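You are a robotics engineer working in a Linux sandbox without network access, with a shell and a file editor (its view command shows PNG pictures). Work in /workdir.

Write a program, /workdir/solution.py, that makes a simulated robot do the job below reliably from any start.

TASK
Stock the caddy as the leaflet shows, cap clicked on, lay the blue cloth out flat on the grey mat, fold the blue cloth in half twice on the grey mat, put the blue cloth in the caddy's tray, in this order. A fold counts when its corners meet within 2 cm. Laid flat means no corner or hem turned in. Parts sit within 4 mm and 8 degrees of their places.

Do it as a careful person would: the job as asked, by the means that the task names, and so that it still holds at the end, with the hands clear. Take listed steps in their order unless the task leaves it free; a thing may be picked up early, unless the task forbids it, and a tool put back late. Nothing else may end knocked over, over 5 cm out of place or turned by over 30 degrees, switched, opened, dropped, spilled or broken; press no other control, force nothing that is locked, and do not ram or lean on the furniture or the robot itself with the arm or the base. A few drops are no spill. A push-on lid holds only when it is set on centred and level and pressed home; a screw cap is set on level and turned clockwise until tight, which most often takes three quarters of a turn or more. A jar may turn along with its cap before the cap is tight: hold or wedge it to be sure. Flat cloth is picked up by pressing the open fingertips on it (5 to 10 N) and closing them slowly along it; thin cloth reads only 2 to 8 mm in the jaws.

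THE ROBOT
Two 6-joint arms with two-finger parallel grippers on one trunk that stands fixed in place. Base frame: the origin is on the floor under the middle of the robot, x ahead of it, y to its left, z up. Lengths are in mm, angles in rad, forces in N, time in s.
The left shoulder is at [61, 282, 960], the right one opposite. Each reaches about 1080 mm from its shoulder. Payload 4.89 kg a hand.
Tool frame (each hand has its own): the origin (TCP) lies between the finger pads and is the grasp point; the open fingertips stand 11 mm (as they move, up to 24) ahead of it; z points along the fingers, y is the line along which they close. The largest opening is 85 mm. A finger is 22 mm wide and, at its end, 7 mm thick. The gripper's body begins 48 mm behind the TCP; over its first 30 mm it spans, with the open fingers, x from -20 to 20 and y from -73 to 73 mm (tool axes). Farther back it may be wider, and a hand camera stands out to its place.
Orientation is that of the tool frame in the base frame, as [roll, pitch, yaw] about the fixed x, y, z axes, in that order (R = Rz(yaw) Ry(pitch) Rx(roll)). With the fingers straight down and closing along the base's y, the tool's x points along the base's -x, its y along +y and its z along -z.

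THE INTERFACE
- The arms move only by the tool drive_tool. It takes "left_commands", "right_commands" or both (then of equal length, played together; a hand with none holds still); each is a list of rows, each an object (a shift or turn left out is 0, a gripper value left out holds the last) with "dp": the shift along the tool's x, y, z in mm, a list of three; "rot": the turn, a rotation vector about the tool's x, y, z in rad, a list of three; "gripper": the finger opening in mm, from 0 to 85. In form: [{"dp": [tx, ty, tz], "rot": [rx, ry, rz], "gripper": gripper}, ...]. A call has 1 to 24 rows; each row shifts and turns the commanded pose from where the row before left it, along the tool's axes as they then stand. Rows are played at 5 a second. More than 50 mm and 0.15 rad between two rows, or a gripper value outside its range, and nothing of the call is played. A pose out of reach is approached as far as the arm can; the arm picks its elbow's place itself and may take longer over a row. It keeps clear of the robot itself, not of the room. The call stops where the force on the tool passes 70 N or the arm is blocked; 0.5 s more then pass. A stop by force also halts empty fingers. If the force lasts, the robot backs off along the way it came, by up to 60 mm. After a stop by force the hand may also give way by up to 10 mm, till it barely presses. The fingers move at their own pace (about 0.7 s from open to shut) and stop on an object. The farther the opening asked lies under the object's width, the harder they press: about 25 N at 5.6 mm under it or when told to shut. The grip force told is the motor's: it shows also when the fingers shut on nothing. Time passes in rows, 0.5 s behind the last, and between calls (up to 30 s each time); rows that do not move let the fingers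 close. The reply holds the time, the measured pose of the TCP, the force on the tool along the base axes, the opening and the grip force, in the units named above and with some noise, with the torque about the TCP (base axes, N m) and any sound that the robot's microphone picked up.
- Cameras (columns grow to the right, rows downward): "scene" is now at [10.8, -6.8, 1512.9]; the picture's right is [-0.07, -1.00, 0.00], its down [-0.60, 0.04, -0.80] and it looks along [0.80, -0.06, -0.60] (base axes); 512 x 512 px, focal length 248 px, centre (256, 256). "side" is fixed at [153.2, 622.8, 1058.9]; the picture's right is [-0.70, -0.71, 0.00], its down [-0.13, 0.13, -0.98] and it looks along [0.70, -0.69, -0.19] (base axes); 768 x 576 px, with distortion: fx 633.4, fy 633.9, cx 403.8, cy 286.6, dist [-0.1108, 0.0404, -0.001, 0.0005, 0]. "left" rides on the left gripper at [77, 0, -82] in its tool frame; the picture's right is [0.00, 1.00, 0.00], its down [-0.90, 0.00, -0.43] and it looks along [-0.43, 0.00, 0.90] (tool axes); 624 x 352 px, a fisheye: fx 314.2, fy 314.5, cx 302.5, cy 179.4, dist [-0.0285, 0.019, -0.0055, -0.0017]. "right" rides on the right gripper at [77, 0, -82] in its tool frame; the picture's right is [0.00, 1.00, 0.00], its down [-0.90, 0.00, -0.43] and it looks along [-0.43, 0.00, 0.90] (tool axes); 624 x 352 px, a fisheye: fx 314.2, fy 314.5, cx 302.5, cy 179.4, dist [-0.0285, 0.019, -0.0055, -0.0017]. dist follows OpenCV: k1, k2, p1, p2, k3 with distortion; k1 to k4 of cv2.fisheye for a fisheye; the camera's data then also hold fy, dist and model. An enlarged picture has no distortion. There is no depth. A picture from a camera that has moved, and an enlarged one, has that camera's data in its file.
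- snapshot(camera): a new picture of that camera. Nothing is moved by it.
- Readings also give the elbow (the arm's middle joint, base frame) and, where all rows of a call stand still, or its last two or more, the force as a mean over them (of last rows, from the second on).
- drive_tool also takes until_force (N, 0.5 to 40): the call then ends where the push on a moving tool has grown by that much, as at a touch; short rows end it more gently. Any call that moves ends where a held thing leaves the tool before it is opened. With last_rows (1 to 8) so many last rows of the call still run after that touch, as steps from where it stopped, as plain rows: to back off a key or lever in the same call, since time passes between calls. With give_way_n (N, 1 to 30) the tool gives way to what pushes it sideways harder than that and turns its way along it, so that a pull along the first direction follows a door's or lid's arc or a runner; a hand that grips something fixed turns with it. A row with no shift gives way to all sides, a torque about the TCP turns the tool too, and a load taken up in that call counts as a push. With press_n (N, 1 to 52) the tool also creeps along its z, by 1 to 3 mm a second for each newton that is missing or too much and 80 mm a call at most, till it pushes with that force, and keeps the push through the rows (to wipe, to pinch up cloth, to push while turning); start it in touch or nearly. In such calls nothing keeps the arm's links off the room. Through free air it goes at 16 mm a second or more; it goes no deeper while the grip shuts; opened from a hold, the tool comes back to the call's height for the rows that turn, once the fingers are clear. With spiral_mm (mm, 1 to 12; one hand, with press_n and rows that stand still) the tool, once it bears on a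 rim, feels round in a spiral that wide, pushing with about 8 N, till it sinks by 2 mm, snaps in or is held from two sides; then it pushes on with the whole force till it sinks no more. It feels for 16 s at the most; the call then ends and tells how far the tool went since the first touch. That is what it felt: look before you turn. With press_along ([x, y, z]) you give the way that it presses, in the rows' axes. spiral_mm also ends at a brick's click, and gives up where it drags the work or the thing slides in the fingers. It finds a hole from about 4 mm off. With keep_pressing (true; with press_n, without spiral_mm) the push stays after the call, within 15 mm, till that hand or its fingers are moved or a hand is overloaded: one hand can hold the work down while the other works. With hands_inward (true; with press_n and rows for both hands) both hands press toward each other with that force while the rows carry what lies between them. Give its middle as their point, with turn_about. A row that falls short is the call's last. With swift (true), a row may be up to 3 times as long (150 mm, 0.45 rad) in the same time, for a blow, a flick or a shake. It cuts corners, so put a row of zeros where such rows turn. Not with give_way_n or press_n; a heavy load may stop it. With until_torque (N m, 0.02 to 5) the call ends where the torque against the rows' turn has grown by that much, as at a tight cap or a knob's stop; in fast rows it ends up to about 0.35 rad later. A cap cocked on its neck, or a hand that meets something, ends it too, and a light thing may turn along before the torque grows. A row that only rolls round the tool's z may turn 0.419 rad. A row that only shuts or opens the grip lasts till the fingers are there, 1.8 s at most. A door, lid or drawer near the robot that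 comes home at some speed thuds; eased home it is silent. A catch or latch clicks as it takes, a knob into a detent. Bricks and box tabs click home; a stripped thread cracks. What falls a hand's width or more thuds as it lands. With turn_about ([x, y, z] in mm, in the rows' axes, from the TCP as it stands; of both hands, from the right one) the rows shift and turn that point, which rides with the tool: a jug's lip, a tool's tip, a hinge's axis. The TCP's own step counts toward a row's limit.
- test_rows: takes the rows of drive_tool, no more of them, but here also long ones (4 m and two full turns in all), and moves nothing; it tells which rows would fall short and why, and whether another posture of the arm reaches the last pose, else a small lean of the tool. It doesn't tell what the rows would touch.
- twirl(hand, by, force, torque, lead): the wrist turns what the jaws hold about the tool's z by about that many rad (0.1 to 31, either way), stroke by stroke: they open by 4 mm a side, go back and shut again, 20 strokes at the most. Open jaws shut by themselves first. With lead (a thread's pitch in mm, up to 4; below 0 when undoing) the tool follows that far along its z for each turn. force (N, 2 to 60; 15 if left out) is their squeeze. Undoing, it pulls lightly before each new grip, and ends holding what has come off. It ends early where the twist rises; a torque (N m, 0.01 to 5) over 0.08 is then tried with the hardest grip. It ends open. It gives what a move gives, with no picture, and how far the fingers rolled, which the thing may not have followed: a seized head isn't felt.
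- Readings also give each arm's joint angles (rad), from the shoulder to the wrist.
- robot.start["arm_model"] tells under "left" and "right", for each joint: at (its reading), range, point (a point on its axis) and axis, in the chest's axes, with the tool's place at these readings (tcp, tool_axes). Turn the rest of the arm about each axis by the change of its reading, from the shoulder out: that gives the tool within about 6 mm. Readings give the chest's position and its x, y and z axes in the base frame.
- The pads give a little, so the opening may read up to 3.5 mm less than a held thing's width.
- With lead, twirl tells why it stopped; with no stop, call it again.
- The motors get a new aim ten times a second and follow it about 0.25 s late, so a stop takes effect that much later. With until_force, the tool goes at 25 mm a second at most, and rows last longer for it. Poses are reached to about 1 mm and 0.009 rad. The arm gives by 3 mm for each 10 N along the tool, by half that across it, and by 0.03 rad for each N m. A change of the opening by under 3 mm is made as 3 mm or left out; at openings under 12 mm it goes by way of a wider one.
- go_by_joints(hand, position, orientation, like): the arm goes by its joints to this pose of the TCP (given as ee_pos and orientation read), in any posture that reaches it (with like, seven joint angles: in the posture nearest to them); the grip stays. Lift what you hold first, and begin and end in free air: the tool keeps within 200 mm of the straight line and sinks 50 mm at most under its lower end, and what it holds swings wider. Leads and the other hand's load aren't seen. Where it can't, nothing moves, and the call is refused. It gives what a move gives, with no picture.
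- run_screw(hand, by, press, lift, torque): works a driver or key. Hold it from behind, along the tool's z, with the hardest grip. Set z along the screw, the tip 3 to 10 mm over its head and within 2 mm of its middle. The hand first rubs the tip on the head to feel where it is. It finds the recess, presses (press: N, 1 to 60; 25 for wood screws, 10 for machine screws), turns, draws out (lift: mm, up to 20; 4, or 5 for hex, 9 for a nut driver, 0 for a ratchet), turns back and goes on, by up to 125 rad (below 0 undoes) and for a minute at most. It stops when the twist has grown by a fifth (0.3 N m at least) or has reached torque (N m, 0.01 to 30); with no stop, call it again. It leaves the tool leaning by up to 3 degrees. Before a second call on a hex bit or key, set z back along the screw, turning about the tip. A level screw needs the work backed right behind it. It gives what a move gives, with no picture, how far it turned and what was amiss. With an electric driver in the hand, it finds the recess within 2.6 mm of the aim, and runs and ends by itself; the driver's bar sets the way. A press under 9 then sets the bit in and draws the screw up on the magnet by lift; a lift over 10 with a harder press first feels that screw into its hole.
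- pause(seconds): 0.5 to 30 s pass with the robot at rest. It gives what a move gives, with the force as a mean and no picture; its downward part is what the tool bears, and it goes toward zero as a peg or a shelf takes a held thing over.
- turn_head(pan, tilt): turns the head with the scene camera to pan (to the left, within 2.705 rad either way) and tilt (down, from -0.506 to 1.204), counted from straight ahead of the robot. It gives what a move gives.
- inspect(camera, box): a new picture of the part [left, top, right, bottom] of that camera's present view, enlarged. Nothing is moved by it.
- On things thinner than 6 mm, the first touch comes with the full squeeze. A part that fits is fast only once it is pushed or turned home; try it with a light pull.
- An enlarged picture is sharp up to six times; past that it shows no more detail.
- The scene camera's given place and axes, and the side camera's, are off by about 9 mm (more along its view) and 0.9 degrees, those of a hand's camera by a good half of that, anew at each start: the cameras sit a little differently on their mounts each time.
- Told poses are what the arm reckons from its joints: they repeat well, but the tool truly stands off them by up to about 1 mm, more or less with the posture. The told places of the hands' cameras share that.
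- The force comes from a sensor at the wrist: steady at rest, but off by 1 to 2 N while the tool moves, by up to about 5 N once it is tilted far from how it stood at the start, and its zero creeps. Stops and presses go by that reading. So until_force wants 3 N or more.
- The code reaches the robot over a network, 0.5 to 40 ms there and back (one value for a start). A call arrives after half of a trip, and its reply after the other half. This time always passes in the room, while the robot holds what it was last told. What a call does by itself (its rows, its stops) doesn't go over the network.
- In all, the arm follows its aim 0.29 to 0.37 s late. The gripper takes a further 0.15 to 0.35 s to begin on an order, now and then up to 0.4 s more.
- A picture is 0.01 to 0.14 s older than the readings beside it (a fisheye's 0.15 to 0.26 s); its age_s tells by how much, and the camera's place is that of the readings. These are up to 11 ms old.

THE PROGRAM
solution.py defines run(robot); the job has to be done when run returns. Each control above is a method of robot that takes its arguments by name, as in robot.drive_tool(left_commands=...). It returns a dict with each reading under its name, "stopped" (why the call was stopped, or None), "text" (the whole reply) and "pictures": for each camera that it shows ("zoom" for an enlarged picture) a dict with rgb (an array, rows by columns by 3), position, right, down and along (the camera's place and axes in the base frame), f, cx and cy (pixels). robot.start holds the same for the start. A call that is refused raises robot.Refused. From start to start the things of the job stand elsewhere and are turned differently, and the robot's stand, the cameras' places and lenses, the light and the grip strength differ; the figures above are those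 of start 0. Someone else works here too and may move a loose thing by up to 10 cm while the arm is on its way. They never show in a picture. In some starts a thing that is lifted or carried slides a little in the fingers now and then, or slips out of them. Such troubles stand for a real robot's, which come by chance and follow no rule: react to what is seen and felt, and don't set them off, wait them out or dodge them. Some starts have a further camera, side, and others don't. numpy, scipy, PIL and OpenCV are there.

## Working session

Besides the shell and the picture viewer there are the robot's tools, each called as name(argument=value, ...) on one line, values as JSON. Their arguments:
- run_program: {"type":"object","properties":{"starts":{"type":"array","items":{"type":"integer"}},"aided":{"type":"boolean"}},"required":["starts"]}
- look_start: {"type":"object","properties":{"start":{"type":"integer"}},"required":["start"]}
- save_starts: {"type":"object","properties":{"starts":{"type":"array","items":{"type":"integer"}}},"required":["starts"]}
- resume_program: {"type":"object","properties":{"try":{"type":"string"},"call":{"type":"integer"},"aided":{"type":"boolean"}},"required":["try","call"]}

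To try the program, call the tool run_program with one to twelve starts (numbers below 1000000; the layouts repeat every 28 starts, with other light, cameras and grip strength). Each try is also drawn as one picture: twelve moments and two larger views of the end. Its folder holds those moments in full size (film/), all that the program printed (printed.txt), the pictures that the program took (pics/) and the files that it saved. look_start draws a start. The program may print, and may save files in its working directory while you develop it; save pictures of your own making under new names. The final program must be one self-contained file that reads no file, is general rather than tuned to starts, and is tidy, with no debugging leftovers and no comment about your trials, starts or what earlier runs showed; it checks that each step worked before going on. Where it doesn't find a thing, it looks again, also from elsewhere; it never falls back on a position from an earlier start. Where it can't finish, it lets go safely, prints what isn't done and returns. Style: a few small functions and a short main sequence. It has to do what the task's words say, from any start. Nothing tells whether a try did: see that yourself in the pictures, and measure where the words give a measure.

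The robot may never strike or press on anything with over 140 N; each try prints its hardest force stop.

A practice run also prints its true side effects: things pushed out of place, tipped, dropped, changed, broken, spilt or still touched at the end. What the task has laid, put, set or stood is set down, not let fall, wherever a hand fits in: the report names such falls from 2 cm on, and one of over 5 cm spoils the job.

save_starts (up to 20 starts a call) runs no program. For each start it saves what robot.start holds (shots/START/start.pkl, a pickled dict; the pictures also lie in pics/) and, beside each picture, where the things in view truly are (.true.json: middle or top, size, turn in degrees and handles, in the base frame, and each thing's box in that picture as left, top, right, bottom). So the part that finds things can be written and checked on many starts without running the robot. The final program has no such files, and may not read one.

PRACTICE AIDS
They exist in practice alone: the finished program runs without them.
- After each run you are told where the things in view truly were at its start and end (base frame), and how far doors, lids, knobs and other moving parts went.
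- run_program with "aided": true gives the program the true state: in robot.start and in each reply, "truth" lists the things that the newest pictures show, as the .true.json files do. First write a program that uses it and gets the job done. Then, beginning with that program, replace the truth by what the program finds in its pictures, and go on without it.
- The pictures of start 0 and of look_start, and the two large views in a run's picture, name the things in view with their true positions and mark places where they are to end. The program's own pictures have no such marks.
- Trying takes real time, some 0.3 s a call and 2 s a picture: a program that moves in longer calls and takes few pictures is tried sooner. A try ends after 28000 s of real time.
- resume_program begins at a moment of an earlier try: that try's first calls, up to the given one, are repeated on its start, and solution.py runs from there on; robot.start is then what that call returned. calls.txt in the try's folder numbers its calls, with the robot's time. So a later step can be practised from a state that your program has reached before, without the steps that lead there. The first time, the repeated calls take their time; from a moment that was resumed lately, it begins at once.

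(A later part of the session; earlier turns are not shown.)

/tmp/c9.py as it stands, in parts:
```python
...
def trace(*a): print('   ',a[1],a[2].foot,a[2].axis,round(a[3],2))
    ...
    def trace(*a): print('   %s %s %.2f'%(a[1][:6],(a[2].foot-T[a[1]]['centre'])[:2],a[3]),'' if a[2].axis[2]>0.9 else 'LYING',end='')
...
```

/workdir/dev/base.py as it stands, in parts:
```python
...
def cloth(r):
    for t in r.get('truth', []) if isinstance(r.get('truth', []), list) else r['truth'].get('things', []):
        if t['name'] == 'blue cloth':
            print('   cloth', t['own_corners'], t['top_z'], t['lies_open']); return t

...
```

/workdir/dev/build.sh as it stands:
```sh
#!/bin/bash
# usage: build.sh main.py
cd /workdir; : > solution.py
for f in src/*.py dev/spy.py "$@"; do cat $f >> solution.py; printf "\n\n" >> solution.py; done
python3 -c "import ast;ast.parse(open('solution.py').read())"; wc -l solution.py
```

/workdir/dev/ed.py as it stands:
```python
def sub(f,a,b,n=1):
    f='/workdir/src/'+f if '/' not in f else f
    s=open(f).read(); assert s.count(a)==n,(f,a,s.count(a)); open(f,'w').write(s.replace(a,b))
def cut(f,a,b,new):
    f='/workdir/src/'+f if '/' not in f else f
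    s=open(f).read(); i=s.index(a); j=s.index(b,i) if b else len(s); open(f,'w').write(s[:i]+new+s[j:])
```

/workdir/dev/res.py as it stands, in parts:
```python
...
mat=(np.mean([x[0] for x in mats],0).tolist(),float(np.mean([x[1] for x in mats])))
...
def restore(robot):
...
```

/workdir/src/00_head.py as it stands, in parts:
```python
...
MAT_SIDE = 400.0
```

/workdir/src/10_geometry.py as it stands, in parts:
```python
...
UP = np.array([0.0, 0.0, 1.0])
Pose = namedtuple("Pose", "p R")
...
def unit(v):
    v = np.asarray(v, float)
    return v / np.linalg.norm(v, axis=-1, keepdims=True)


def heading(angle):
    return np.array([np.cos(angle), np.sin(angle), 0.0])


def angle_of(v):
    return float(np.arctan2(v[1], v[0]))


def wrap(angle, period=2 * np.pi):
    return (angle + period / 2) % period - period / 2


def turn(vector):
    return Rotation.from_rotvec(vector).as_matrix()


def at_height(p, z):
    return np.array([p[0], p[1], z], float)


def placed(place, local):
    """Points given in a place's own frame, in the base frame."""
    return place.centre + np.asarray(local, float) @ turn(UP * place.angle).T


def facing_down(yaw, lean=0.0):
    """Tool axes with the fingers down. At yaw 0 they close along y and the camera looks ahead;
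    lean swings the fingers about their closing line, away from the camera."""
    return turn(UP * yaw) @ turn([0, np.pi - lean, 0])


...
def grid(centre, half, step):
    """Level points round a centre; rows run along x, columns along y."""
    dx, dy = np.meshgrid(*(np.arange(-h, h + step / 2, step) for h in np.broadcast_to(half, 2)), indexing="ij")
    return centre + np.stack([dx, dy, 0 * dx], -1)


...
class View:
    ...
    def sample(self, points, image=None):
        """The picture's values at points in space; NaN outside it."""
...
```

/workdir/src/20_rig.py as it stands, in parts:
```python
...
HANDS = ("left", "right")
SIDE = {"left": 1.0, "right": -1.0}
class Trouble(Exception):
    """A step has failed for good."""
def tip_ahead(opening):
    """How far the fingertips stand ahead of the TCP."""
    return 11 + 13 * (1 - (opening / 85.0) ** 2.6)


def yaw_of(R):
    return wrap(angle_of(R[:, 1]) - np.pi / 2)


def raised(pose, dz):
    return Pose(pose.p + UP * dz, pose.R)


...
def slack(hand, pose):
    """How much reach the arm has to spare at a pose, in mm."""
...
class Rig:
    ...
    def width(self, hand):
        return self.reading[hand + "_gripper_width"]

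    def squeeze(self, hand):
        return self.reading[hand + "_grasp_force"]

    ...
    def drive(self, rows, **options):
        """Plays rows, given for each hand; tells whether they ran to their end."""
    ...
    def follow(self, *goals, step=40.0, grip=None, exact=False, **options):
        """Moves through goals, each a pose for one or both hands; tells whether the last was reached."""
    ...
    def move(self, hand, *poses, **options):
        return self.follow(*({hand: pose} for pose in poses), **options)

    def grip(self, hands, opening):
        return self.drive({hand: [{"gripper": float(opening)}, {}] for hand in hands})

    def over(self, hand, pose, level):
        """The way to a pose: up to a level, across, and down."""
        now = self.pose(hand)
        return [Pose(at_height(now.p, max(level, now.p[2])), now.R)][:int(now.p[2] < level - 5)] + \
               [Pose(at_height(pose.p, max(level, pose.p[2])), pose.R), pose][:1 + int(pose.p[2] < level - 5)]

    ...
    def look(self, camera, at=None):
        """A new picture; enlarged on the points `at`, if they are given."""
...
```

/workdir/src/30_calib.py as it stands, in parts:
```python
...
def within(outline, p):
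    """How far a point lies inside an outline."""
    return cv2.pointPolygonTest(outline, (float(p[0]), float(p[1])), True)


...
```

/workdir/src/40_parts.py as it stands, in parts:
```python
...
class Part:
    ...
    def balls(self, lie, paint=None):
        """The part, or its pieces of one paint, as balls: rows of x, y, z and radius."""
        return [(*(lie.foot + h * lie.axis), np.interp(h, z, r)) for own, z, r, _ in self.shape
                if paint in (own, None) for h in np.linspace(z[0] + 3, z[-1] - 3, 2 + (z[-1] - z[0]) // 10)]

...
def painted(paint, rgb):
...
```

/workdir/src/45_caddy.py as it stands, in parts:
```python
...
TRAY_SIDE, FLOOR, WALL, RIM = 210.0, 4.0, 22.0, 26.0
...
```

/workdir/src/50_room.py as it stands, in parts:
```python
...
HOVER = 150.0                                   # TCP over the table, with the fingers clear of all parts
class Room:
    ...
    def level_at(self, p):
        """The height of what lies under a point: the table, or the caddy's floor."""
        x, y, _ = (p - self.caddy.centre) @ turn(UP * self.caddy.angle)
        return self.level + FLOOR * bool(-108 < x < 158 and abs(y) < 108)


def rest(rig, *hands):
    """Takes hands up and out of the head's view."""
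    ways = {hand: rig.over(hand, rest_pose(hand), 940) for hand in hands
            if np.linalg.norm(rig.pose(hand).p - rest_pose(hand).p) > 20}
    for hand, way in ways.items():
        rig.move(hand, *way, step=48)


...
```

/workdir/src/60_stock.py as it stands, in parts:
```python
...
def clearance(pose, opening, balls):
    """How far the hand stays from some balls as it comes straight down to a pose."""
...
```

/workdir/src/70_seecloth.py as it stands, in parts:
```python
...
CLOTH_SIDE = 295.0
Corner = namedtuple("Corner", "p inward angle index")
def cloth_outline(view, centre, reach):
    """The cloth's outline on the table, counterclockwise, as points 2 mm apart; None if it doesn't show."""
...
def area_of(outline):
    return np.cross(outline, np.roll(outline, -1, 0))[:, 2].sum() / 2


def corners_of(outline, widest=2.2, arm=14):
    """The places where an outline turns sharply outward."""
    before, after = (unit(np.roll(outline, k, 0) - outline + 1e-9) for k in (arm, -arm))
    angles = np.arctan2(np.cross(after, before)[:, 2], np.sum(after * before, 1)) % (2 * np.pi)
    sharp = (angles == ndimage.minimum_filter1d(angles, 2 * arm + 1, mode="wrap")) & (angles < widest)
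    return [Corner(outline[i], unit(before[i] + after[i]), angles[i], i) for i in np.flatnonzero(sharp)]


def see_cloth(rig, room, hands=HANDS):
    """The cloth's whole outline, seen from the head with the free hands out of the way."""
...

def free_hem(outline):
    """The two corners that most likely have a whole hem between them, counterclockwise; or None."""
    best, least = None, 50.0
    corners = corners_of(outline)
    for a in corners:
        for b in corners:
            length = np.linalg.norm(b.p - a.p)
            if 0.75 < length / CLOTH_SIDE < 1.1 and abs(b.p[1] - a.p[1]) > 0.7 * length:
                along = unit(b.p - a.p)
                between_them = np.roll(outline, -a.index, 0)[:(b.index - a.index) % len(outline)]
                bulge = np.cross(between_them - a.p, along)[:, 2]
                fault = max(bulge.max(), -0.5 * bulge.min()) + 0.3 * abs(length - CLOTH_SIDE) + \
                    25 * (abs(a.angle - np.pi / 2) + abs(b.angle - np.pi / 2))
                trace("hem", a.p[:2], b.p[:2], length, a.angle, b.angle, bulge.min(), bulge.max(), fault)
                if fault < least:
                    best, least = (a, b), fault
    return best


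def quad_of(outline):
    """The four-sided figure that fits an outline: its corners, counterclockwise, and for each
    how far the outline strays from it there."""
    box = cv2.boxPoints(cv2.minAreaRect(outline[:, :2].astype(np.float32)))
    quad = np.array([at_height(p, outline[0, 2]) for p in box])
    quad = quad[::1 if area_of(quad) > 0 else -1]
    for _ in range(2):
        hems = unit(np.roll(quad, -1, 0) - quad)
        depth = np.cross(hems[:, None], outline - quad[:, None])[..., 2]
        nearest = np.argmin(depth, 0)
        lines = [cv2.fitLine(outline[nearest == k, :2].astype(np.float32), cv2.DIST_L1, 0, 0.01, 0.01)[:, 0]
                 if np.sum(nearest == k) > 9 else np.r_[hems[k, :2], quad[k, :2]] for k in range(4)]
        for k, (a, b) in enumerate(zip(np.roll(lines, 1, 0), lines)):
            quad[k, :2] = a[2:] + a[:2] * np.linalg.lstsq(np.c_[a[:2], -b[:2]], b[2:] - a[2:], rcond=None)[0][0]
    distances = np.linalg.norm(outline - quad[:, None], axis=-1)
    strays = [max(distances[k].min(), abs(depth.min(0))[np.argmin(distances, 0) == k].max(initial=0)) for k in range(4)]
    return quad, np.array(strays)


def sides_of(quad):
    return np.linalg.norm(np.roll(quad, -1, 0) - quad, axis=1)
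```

View /tmp/a.png

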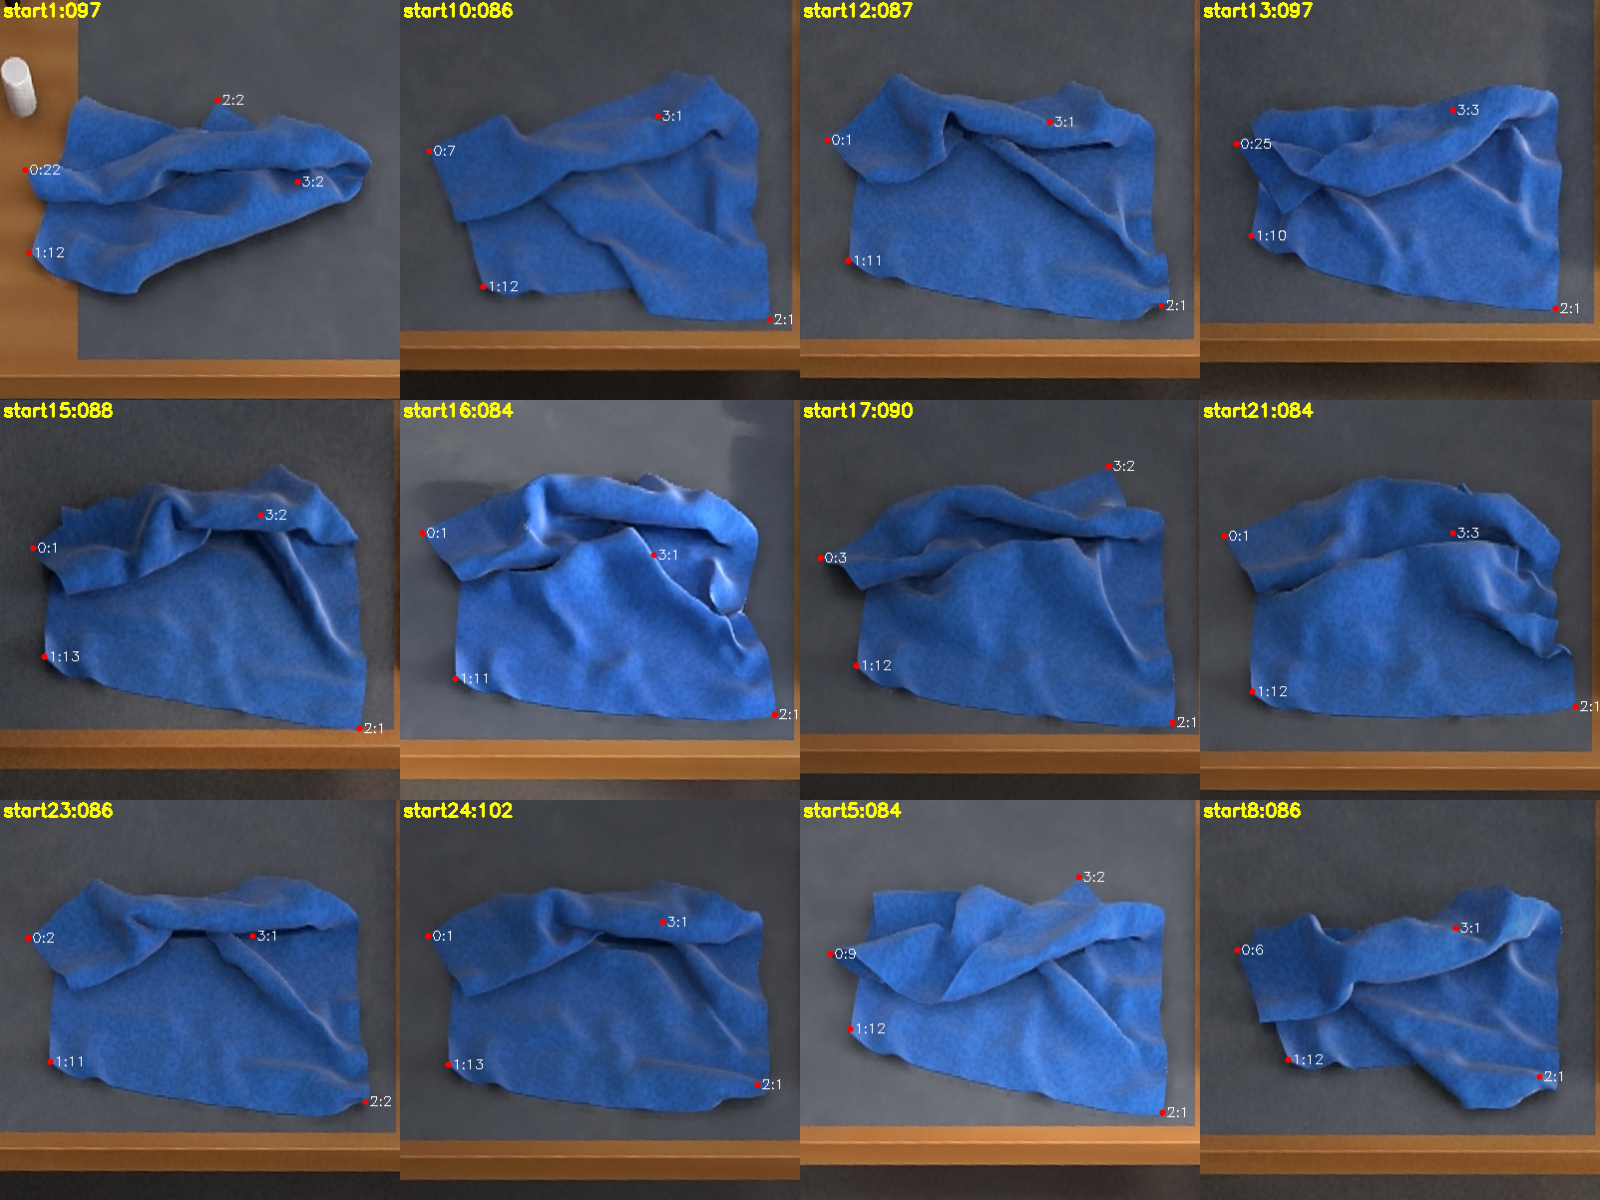

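```bash
cd /workdir; mkdir -p dev/old036 && cp src/* dev/old036/
cat > src/75_cloth.py <<'EOF'
# ---------------------------------------------------------------- handling the cloth

# A pinch is a point for the fingertips, a yaw and a sway (the level direction and angle by which the fingers
# are swung). The cloth's ridge between the jaws runs along heading(yaw).
Pinch = namedtuple("Pinch", "p yaw sway", defaults=[0 * UP])
OUTWARD = {hand: -SIDE[hand] * np.pi / 2 for hand in HANDS}     # yaws of hands side by side, with their cameras apart
LAYER = 1.05                                                    # the cloth's thickness


def tips_at(pinch, opening=0, lean=0.0, sway=0 * UP):
    R = turn(np.cross(pinch.sway + sway, UP)) @ facing_down(pinch.yaw, lean)
    return Pose(pinch.p + UP * (abs(R[2, :2]) @ [11, opening / 2 + 7]) - tip_ahead(opening) * R[:, 2], R)


def pinch_pose(room, hand, pinch, opening=30):
    """The hand's pose with its fingertips on the table at a pinch; None if that is out of reach or hemmed in."""
    for lean in (0, 0.1, -0.1, 0.2, -0.2, 0.3, -0.3):
        pose = tips_at(pinch._replace(p=at_height(pinch.p, room.level_at(pinch.p))), opening, lean)
        if slack(hand, raised(pose, 70)) > 3:
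            return pose if abs(pinch.yaw) < 2.65 and clearance(pose, opening, room.balls() + room.walls) > 3 else None
    return None


def carrying_pose(hand, pinch):
    """The hand's pose with its fingertips at a pinch in the air, leaning outward as far as the reach needs."""
    outward = unit(at_height(pinch.p - [60, 420 * SIDE[hand], 0], 0))
    poses = [tips_at(pinch, sway=lean * outward) for lean in np.arange(0, 1.0, 0.05)]
    return next((pose for pose in poses if slack(hand, pose) > 8), poses[-1])


def tip_of(rig, hand):
    pose = rig.pose(hand)
    return pose.p + tip_ahead(0) * pose.R[:, 2]


def span_of(rig):
    return np.linalg.norm((tip_of(rig, "left") - tip_of(rig, "right"))[:2])


def abreast(middle, angle, span):
    """Pinches for both hands, a span apart on a line turned from the y axis by an angle, their ridges along it."""
    return {hand: Pinch(middle + SIDE[hand] * span / 2 * heading(angle + np.pi / 2), OUTWARD[hand] + angle) for hand in HANDS}


def staggered(middle, angle, span, yaw):
    """The same places for hands that lean apart, so that one may stand close behind the other."""
    return {hand: Pinch(pinch.p, yaw, 0.4 * heading(OUTWARD[hand])) for hand, pinch in abreast(middle, angle, span).items()}


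def shift_row(rig, hand, shift, **more):
    return {"dp": (rig.pose(hand).R.T @ shift).tolist(), **more}


def lift(rig, hands, height, step=20):
    """Takes hands straight up, as far as they reach."""
    poses = {hand: raised(rig.pose(hand), height) for hand in hands}
    for hand, pose in poses.items():
        if slack(hand, pose) < 8:
            poses[hand] = carrying_pose(hand, Pinch(tip_of(rig, hand) + UP * height, yaw_of(pose.R)))
    return rig.follow(poses, step=step)


def hover(rig, room, pinches):
    """Brings the hands over their pinches; returns what each hand's camera sees round its pinch, or None."""
    poses = {hand: pinch_pose(room, hand, pinch) for hand, pinch in pinches.items()}
    if None in poses.values():
        return None
    ways = {hand: rig.over(hand, raised(pose, 70), room.level + HOVER) for hand, pose in poses.items()}
    rig.follow(*({hand: way[min(k, len(way) - 1)] for hand, way in ways.items()} for k in range(3)), grip=70, step=48)
    rig.drive({hand: [{}] for hand in pinches})
    return {hand: rig.look(hand, at=grid(pinch.p, 55, 55)) for hand, pinch in pinches.items()}


def touch_down(rig, room, pinches, opening, force):
    """Sets the fingertips on the cloth at pinches; tells whether they got there."""
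    poses = {hand: pinch_pose(room, hand, pinch, opening) for hand, pinch in pinches.items()}
    return (None not in poses.values()
            and rig.follow({hand: raised(pose, 45) for hand, pose in poses.items()}, grip=opening, exact=True)
            and rig.follow({hand: raised(pose, 6) for hand, pose in poses.items()}, step=12)
            and rig.drive({hand: [{}] * 9 for hand in poses}, press_n=force))


def holds_cloth(rig, *hands):
    return all(1.0 < rig.width(hand) < 16 for hand in hands) and "left the tool" not in str(rig.reading["stopped"])


def pinch_up(rig, room, pinches):
    """Presses the open fingertips on the cloth and closes them slowly, a second time where a hand has missed;
    tells whether all hold it."""
    hands = list(pinches)
    for opening in (30, 36):
        if not touch_down(rig, room, {hand: pinches[hand] for hand in hands}, opening, 7):
            return False
        rig.drive({hand: [{"gripper": float(g)} for g in (*range(opening - 6, 4, -6), 0, 0)] for hand in hands}, press_n=7)
        rig.drive({hand: [{}] * 6 for hand in hands}, press_n=2)
        trace("pinch", {hand: (rig.width(hand), rig.squeeze(hand)) for hand in hands})
        hands = [hand for hand in hands if not holds_cloth(rig, hand)]
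        if not hands:
            return True
    return False


def sweep(rig, *stops, step=20, **options):
    """Moves the pinching hands through stops, each a pinch for each hand; tells whether they still hold the cloth."""
    there = rig.follow(*({hand: carrying_pose(hand, pinch) for hand, pinch in stop.items()} for stop in stops),
                       step=step, **options)
    return there and holds_cloth(rig, *stops[0])


def laying_way(room, end, travel, length, brush=None):
    """The way of a held edge that wipes the hanging hem back, lays the cloth down and drags it on till over an end.
    The hem is wiped over the table's edge, or else brushed along the top for a given way."""
    if brush is None:
        back = next(back for back in range(0, 900, 4) if within(room.table, end - travel * back) < -40)
        wipe = (back, length + 15), (back, length - 35)
    else:
        wipe = (length + brush, length + 10), (length, length - 16)
    return [at_height(end - travel * back, room.level + height) for back, height in (*wipe, (30, 36), (0, 26))]


def landing(end, outward):
    """The way down from over an end, backward, so that the flap outside the jaws is brushed outward."""
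    return [end - outward * back - UP * down for back, down in ((1, 8), (14, 22))]


def lift_off(rig, room, hands):
    lift(rig, hands, 45, step=15)
    lift(rig, hands, max(5, room.level + HOVER - min(rig.pose(hand).p[2] for hand in hands)), step=30)


def release(rig, room, hands, drag=0 * UP):
    """Opens the hands pressed on the cloth, which smooths out their pinches, drags it taut and takes them up."""
    rig.drive({hand: [{}] * 7 for hand in hands}, press_n=5)
    rig.drive({hand: [shift_row(rig, hand, drag / 9, gripper=opening) for opening in (10, 14, 18, 22, 26, 30, 34, 34, 34)] + [{}] * 2
               for hand in hands}, press_n=5)
    lift_off(rig, room, hands)


def give_up(rig, room, hands):
    """Lets down on the mat whatever of the cloth the hands still hold."""
    holders = [hand for hand in hands if 1.0 < rig.width(hand) < 16]
    trace("pinch", "give up", holders)
    if holders and max(tip_of(rig, hand)[2] for hand in holders) > room.level + 60:
        rest(rig, *(hand for hand in hands if hand not in holders))
        room.cloth = placed(room.mat, (-30, 30, 0))
        way = laying_way(room, room.cloth - [0, 110, 0], -heading(np.pi / 2), 300, 0)
        offsets = {hand: at_height(tip_of(rig, hand) - np.mean([tip_of(rig, h) for h in holders], 0), 0) for hand in holders}
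        sweep(rig, *({hand: Pinch(p + offsets[hand], yaw_of(rig.pose(hand).R), 0.4 * heading(OUTWARD[hand])) for hand in holders}
                     for p in way))
    if holders:
        release(rig, room, holders)
    lift_off(rig, room, [hand for hand in hands if rig.pose(hand).p[2] < room.level + HOVER - 10] or hands)
EOF
cat > src/78_flat.py <<'EOF'
# ---------------------------------------------------------------- laying the cloth flat

def shift_of(view, corner):
    """How far a corner of the cloth lies from where it was seen, by a close view; None if it is no longer there."""
    outline = cloth_outline(view, corner.p, 60)
    if outline is None:
        return None
    near = outline[np.linalg.norm(outline - corner.p, axis=1) < 25]
    depth = (near - corner.p) @ corner.inward
    trace("corner", corner.p[:2], len(near) and near[np.argmin(depth)] - corner.p)
    if not len(near) or depth.min() < -20:
        return None
    return near[depth < depth.min() + 1].mean(0) - corner.p


def pinch_corners(rig, room, corners, pinches):
    """Pinches the cloth with both hands, if a close look shows that the corners next to them have not moved."""
    views = hover(rig, room, pinches)
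    shifts = {hand: views and shift_of(views[hand], corner) for hand, corner in corners.items()}
    if any(shift is None for shift in shifts.values()):
        return False
    return pinch_up(rig, room, {hand: pinch._replace(p=pinch.p + np.clip(shifts.get(hand, 0), -4, 4)) for hand, pinch in pinches.items()})


def hem_grips(outline, reach=130):
    """The outline's tips, the likeliest true corner first, each with a point further along its edge."""
    hull, middle = cv2.convexHull(outline[:, :2].astype(np.float32)), outline.mean(0)
    grips = []
    for tip in corners_of(outline, 2.6):
        for way in (1, -1):
            ring = np.roll(outline, -tip.index, 0)[::way]
            k = np.argmax(np.linalg.norm(ring - tip.p, axis=1) > reach)
            if 8 < k < len(ring) - 9:
                inward = np.cross(UP, way * unit(ring[k + 8] - ring[k - 8]))
                fault = 40 * tip.angle - np.linalg.norm(tip.p - middle) + np.mean([within(hull, p) for p in ring[:k + 8]])
                grips.append((fault, tip, ring[k] + 12 * inward, way))
    return [grip[1:] for grip in sorted(grips, key=lambda grip: grip[0])]


def open_out(rig, room, outline):
    """Lifts the cloth by a corner and by one of its hems, so that the other hem hangs free, and lays it down with
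    that hem on the far side. Returns where the corner was laid, or None."""
    for tip, edge, way in hem_grips(outline):
        corner = tip.p + 28 * tip.inward
        left, right = sorted((corner, edge), key=lambda p: -p[1])
        hand = "left" if corner is left else "right"
        angle, span = angle_of(left - right) - np.pi / 2, np.linalg.norm(left - right)
        pinches = staggered((left + right) / 2, angle, span, -OUTWARD[hand])
        if all(pinch_pose(room, *item) for item in pinches.items()) and \
                all(np.linalg.norm(tip.p - p) > 45 for p in room.tried):
            break
    else:
        room.tried = []
        return None
    room.tried.append(tip.p)
    if pinch_corners(rig, room, {hand: tip}, pinches):
        swing, span = room.mat.angle - SIDE[hand] * 1.45 - angle, span_of(rig)
        travel = turn(UP * swing) @ np.cross(way * unit(edge - corner), UP)
        outward = turn(UP * swing) @ -tip.inward
        room.cloth = placed(room.mat, (-60, 10, 0))
        stops = laying_way(room, room.cloth + [25, 0, 0] + 140 * travel, travel, CLOTH_SIDE - 20, 50)
        start = at_height((left + right) / 2, room.level + 300)

        def hold(p, t=1.0):
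            return staggered(p, angle + t * swing, span, t * swing - OUTWARD[hand])
        if lift(rig, HANDS, 200) and \
                sweep(rig, *(hold(start + t * (stops[0] + UP * 25 - start), t) for t in np.linspace(0, 1, 7)[1:])) and \
                sweep(rig, *map(hold, stops + landing(stops[-1], outward))):
            room.tried, laid = [], tip_of(rig, hand)
            release(rig, room, HANDS)
            return at_height(laid, room.level) + 28 * outward
    return give_up(rig, room, HANDS)


def stretch(rig, most):
    """Draws the hands apart till the hem is taut between them."""
    way = unit(tip_of(rig, "left") - tip_of(rig, "right")) * (most - span_of(rig)) / 2
    rig.follow({hand: Pose(rig.pose(hand).p + SIDE[hand] * way, rig.pose(hand).R) for hand in HANDS}, step=1.5, until_force=3)
    trace("stretch", span_of(rig), most)


def hem_pinch(outline, corner, way, hand):
    """The pinch just inside a hem, next to the corner at which the hem begins (way 1) or ends (way -1)."""
    ring = np.roll(outline, -corner.index, 0)[::way]
    along = way * unit(ring[28] - ring[6])
    return Pinch(ring[9] + V["inset"] * np.cross(UP, along), OUTWARD[hand] + wrap(angle_of(along) - OUTWARD[hand], np.pi))


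def spread(rig, room, outline, a, b):
    """Lifts the cloth by the corners of a hem and lays it out on the mat, that hem leading."""
    away = b.p[1] > a.p[1]
    ends = dict(zip(HANDS[::-1] if away else HANDS, ((a, 1), (b, -1))))
    pinches = {hand: hem_pinch(outline, *end, hand) for hand, end in ends.items()}
    if pinch_corners(rig, room, {hand: end[0] for hand, end in ends.items()}, pinches):
        travel = heading(room.mat.angle) * (1 if away else -1)
        room.cloth, length = placed(room.mat, (-38, 25, 0)), CLOTH_SIDE - 40
        way = laying_way(room, room.cloth + travel * (CLOTH_SIDE / 2 - 48), travel, length, None if away else 25)
        if lift(rig, HANDS, 150) and sweep(rig, abreast(at_height(room.cloth, way[0][2] + 30), room.mat.angle, span_of(rig))):
            stretch(rig, CLOTH_SIDE - 28)
            if sweep(rig, *(abreast(p, room.mat.angle, span_of(rig) - 2) for p in way + landing(way[-1], travel))):
                return release(rig, room, HANDS, 38 * travel)
    give_up(rig, room, HANDS)


def stroke(rig, room, corner, inward, depth):
    """Smooths out a corner that is turned in on top, by a stroke of the shut fingertips."""
    pinch = Pinch(corner + (1.5 * depth + 8) * inward, wrap(angle_of(inward) + np.pi / 2, np.pi))
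    hand = "left" if corner[1] > room.cloth[1] else "right"
    trace("iron", hand, corner[:2], depth)
    rest(rig, *(other for other in HANDS if other != hand))
    if hover(rig, room, {hand: pinch}) and touch_down(rig, room, {hand: pinch}, 0, 3):
        count = int(depth / 2.5 + 2)
        rig.drive({hand: [shift_row(rig, hand, -(1.3 * depth + 6) * inward / count)] * count + [{}]}, press_n=3)
    lift_off(rig, room, [hand])


def on_mat(room, points, margin=3):
    return abs((points - room.mat.centre) @ turn(UP * room.mat.angle))[:, :2].max() < MAT_SIDE / 2 - margin


def outer_hem(outline, quad, way):
    """The corners of an open cloth's hem that lies farthest from the robot (way 1) or nearest to it (way -1)."""
    k = np.argmax(way * (quad + np.roll(quad, -1, 0))[:, 0])
    hem = quad[k], quad[(k + 1) % 4]
    corners = []
    for p, other in (hem, hem[::-1]):
        inward = unit(unit(quad.mean(0) - p) - 0.35 * unit(other - p))
        inward = unit(quad.mean(0) - p)
        index = np.argmin((outline - p) @ unit(inward - 0.3 * unit(other - p)))
        corners.append(Corner(outline[index], inward, np.pi / 2, index))
    return corners


def lay_flat(rig, room):
    """Works on the cloth till it lies open and square on the mat, with no corner turned in; returns its corners."""
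    stroked, laid, way = 0, None, 1
    for _ in range(V.get("rounds", 14)):
        outline = see_cloth(rig, room)
        quad, strays = quad_of(outline)
        area, sides = area_of(outline) / CLOTH_SIDE ** 2, sides_of(quad) / CLOTH_SIDE
        trace("state", area, sides_of(quad), strays)
        squared = abs(wrap(angle_of(quad[1] - quad[0]) - room.mat.angle, np.pi / 2)) < 0.3
        in_place = area > 0.92 and sides.min() > 0.96 and squared and on_mat(room, quad)
        hem = outer_hem(outline, quad, way) if area > 0.8 else laid is not None and free_hem(outline, laid)
        if in_place and strays.max() < 7:
            return quad
        if in_place and stroked < 1:
            for p, depth in zip(quad[strays >= 7], strays[strays >= 7]):
                stroke(rig, room, p, unit(quad.mean(0) - p), depth)
            stroked += 1
        elif hem:
            spread(rig, room, outline, *hem)
            stroked, laid, way = 0, None, np.sign(hem[0].p[1] - hem[1].p[1])
        else:
            stroked, laid = 0, open_out(rig, room, outline)
    raise Trouble("the cloth doesn't lie flat")
EOF
cat > src/80_fold.py <<'EOF'
# ---------------------------------------------------------------- folding the cloth

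def middles_of(quad, direction):
    """The middles of a four-sided figure's sides, counterclockwise from the one farthest in a direction."""
    middles = (quad + np.roll(quad, -1, 0)) / 2
    return np.roll(middles, -np.argmax(middles @ heading(direction)), 0)


def slip_off(rig, room, hands, travel, lip):
    """Lets go of a crease: the jaws open ahead, and the rear finger brushes the pinched lip over."""
    shifts = [3 * travel, 6 * travel, 0 * UP, 0 * UP] + [lip / 3 * travel + dz * UP for dz in (0, 2, 6)]
    rig.drive({hand: [shift_row(rig, hand, shift, gripper=26 if k else 14) for k, shift in enumerate(shifts)] for hand in hands})
    lift_off(rig, room, hands)


def fold_once(rig, room, quad):
    """Lifts the middle line till the halves hang, and lays them down with the crease leading."""
    _, left, _, right = middles_of(quad, room.mat.angle)
    pinches = abreast((left + right) / 2, angle_of(left - right) - np.pi / 2, np.linalg.norm(left - right) - 32)
    views = hover(rig, room, pinches)
    if views and still_there(views, quad) and pinch_up(rig, room, pinches):
        span, travel, length = span_of(rig), heading(room.mat.angle), CLOTH_SIDE / 2 - 15
        room.cloth = placed(room.mat, (-95, 10, 0))
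        way = laying_way(room, room.cloth + travel * (length - CLOTH_SIDE / 4), travel, length)
        way.append(way[-1] + 6 * travel - 17 * UP)
        if lift(rig, HANDS, length + 20, step=12) and sweep(rig, *(abreast(p, room.mat.angle, span) for p in way), step=12):
            return slip_off(rig, room, HANDS, travel, 15)
    give_up(rig, room, HANDS)


def still_there(views, quad):
    return True


def pinch_edge(rig, room, hand, edge, inward, layers):
    """Takes up all layers at an edge of the cloth: one finger holds them down while the other, tilted down to the
    mat, pushes the edge to it. Tells whether a look shows no layer left on the mat."""
    gather, opening = 29, 38
    for tilt in np.array([1.0, 1.25, 1.0]) * V["tilt"] * layers * LAYER / (gather + 7):
        pinch = Pinch(edge + (gather - opening / 2) * inward, wrap(angle_of(inward) - np.pi / 2, np.pi), tilt * inward)
        if not (hover(rig, room, {hand: pinch}) and touch_down(rig, room, {hand: pinch}, opening, V["press"])):
            break
        rows = [row for g in np.linspace(opening, 0, 8)[1:-1]
                for row in ({"gripper": float(g)}, shift_row(rig, hand, inward * opening / 14))]
        rig.drive({hand: rows}, press_n=V["press"])
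        rig.drive({hand: [{"gripper": 0}] + [{}] * 5}, press_n=2)
        held = rig.pose(hand)
        rig.move(hand, raised(held, 35), step=10, exact=True)
        bare = edge + grid(0 * UP, (3, 12), 1.5) @ turn(UP * angle_of(inward)).T + 7 * inward
        left = np.mean(painted("blue", rig.look(hand).sample(bare)) > 0.5)
        trace("pinch", "edge", tilt, rig.width(hand), rig.squeeze(hand), left)
        if holds_cloth(rig, hand) and left < 0.5:
            return True
        rig.move(hand, raised(held, 2), step=10)
        release(rig, room, [hand], -14 * inward)
    return False


def fold_again(rig, room, quad):
    """Takes the strip by the middle of its right end and turns that half over like a page."""
    start, _, end, _ = middles_of(quad, room.mat.angle - np.pi / 2)
    travel = unit(end - start)
    if pinch_edge(rig, room, "left", start, travel, 2):
        start, end = start + 27 * travel, end - 25 * travel
        room.cloth = end - travel * 50
        arc = [Pinch(start + t * (end - start) + UP * (100 * np.sin(np.pi * t) + 7 * t), angle_of(travel) - np.pi / 2, -0.5 * t * travel)
               for t in np.linspace(0.2, 1, 9)]
        if sweep(rig, *({"left": pinch} for pinch in arc), step=13):
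            rig.grip(["left"], 16)
            there = rig.pose("left")
            rig.move("left", *(Pose(there.p + ahead * travel + up * UP, there.R) for ahead, up in ((25, 10), (40, 50))), step=8)
            return lift_off(rig, room, ["left"])
    give_up(rig, room, ["left"])


def folded_to(rig, room, length, width):
    """The cloth's corners if it lies on the mat as a neat rectangle of this size, else None."""
    outline = see_cloth(rig, room)
    quad, strays = quad_of(outline)
    sides = np.sort(sides_of(quad))
    trace("gaps", area_of(outline) / length / width, sides_of(quad), strays)
    neat = abs(sides - [width, width, length, length]).max() < 24 and strays.max() < 20
    return quad if neat and on_mat(room, quad) else None


def fold_cloth(rig, room):
    """Lays the cloth flat and folds it twice; after a bad fold it begins again. Returns the packet's corners."""
    for _ in range(2):
        fold_once(rig, room, lay_flat(rig, room))
        quad = folded_to(rig, room, CLOTH_SIDE, CLOTH_SIDE / 2)
        if quad is not None:
            fold_again(rig, room, quad)
            quad = folded_to(rig, room, CLOTH_SIDE / 2, CLOTH_SIDE / 2)
        if quad is not None:
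            return quad
    raise Trouble("the cloth is not folded")


def put_in_tray(rig, room, quad):
    """Draws the packet by its crease over the tray's wall, so that its loose hems always trail."""
    edge, _, back, _ = middles_of(quad, room.mat.angle - np.pi / 2)
    if pinch_edge(rig, room, "right", edge, unit(back - edge), 4):
        way = [Pinch(placed(room.caddy, (-5, y, z)), room.caddy.angle) for y, z in ((170, 55), (60, 60), (-20, 40), (-52, FLOOR + 9))]
        if sweep(rig, *({"right": pinch} for pinch in way), step=10):
            room.cloth = room.caddy.centre
            rig.look("scene", at=grid(room.cloth, 150, 150))
            return slip_off(rig, room, ["right"], heading(room.caddy.angle - np.pi / 2), 14)
    give_up(rig, room, ["right"])
EOF
python3 - <<'EOF'
exec(open('/workdir/dev/ed.py').read())
cut('70_seecloth.py','def free_hem(','def quad_of(','''def free_hem(outline, corner):
    """The two corners, counterclockwise, that have a whole hem between them, one of them near a point; or None."""
    best, least = None, 75.0
    corners = corners_of(outline, 2.45)
    for a in corners:
        for b in corners:
            length, off = np.linalg.norm(b.p - a.p), min(np.linalg.norm(c.p - corner) for c in (a, b))
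            if 0.75 < length / CLOTH_SIDE < 1.08 and abs(b.p[1] - a.p[1]) > 0.7 * length and off < 45:
                between_them = np.roll(outline, -a.index, 0)[:(b.index - a.index) % len(outline)]
                bulge = np.cross(between_them - a.p, unit(b.p - a.p))[:, 2]
                fault = max(bulge.max(), -0.5 * bulge.min()) + 0.3 * abs(length - CLOTH_SIDE) + \\
                    25 * (abs(a.angle - np.pi / 2) + abs(b.angle - np.pi / 2))
                trace("hem", a.p[:2], b.p[:2], length, a.angle, b.angle, bulge.min(), bulge.max(), fault)
                if fault < least:
                    best, least = (a, b), fault
    return best


''')
sub('78_flat.py','''        inward = unit(unit(quad.mean(0) - p) - 0.35 * unit(other - p))
''','')
EOF
cat > /tmp/g1.py <<'EOF'
V = {"rounds": 4, "press": 11, "tilt": 1.0, "inset": 24}
def cloth_job(rig, room):
    fold_once(rig, room, lay_flat(rig, room))
    quad = folded_to(rig, room, CLOTH_SIDE, CLOTH_SIDE / 2)
    if quad is None: return
    fold_again(rig, room, quad)
    quad = folded_to(rig, room, CLOTH_SIDE / 2, CLOTH_SIDE / 2)
    if quad is None: return
    put_in_tray(rig, room, quad)
    outline = see_cloth(rig, room); quad, strays = quad_of(outline)
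    trace("tray", sides_of(quad), strays)
    print("done", rig.reading["time_s"])
def run(robot):
    rig, room = restore(robot)
    room.cloth = room.mat.centre + [-50, 300, 0]
    V["rounds"] = 3
    try: cloth_job(rig, room)
    except Trouble as e: print(e)
EOF
python3 dev/res.py 032_start5 /tmp/g1.py; grep -n "## state" -B2 runs/032_start5/log.txt | head -3
```

```text
1659 solution.py
51-## caddy ([ 774.22 -373.04  739.32], 0.000) 0.841
52-45 None inspe camera=scene box=[108, 237, 256, 333]
53:## state 0.228 [151.65 123.57 104.73 250.51] [22.62 31.45  9.51 16.93]
```

```bash
cd /workdir; ls; ls src dev; wc -l src/*; cat /tmp/g1.py; ls runs | tail -20
```

```text
dev
pics
runs
shots
solution.py
src
start0
view
dev:
base.py
brief.sh
build.sh
cl.py
ed.py
folds.py
mont.py
mounts010.pkl
off.py
old028
old036
pics.py
replay.py
res.py
spy.py
unr.py

src:
00_head.py
10_geometry.py
20_rig.py
30_calib.py
40_parts.py
45_caddy.py
50_room.py
60_stock.py
70_seecloth.py
75_cloth.py
78_flat.py
80_fold.py
   10 src/00_head.py
  106 src/10_geometry.py
  147 src/20_rig.py
   96 src/30_calib.py
  169 src/40_parts.py
   60 src/45_caddy.py
  174 src/50_room.py
  294 src/60_stock.py
   93 src/70_seecloth.py
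  152 src/75_cloth.py
  155 src/78_flat.py
  108 src/80_fold.py
 1564 total
V = {"rounds": 4, "press": 11, "tilt": 1.0, "inset": 24}
def cloth_job(rig, room):
    fold_once(rig, room, lay_flat(rig, room))
    quad = folded_to(rig, room, CLOTH_SIDE, CLOTH_SIDE / 2)
    if quad is None: return
    fold_again(rig, room, quad)
    quad = folded_to(rig, room, CLOTH_SIDE / 2, CLOTH_SIDE / 2)
    if quad is None: return
    put_in_tray(rig, room, quad)
    outline = see_cloth(rig, room); quad, strays = quad_of(outline)
    trace("tray", sides_of(quad), strays)
    print("done", rig.reading["time_s"])
def run(robot):
    rig, room = restore(robot)
    room.cloth = room.mat.centre + [-50, 300, 0]
    V["rounds"] = 3
    try: cloth_job(rig, room)
    except Trouble as e: print(e)
028_start9
029_start0
030_start0
031_start0
032_start1
032_start10
032_start12
032_start13
032_start15
032_start16
032_start17
032_start21
032_start23
032_start24
032_start5
032_start8
033_start5
034_start5
035_start5
036_start5
```

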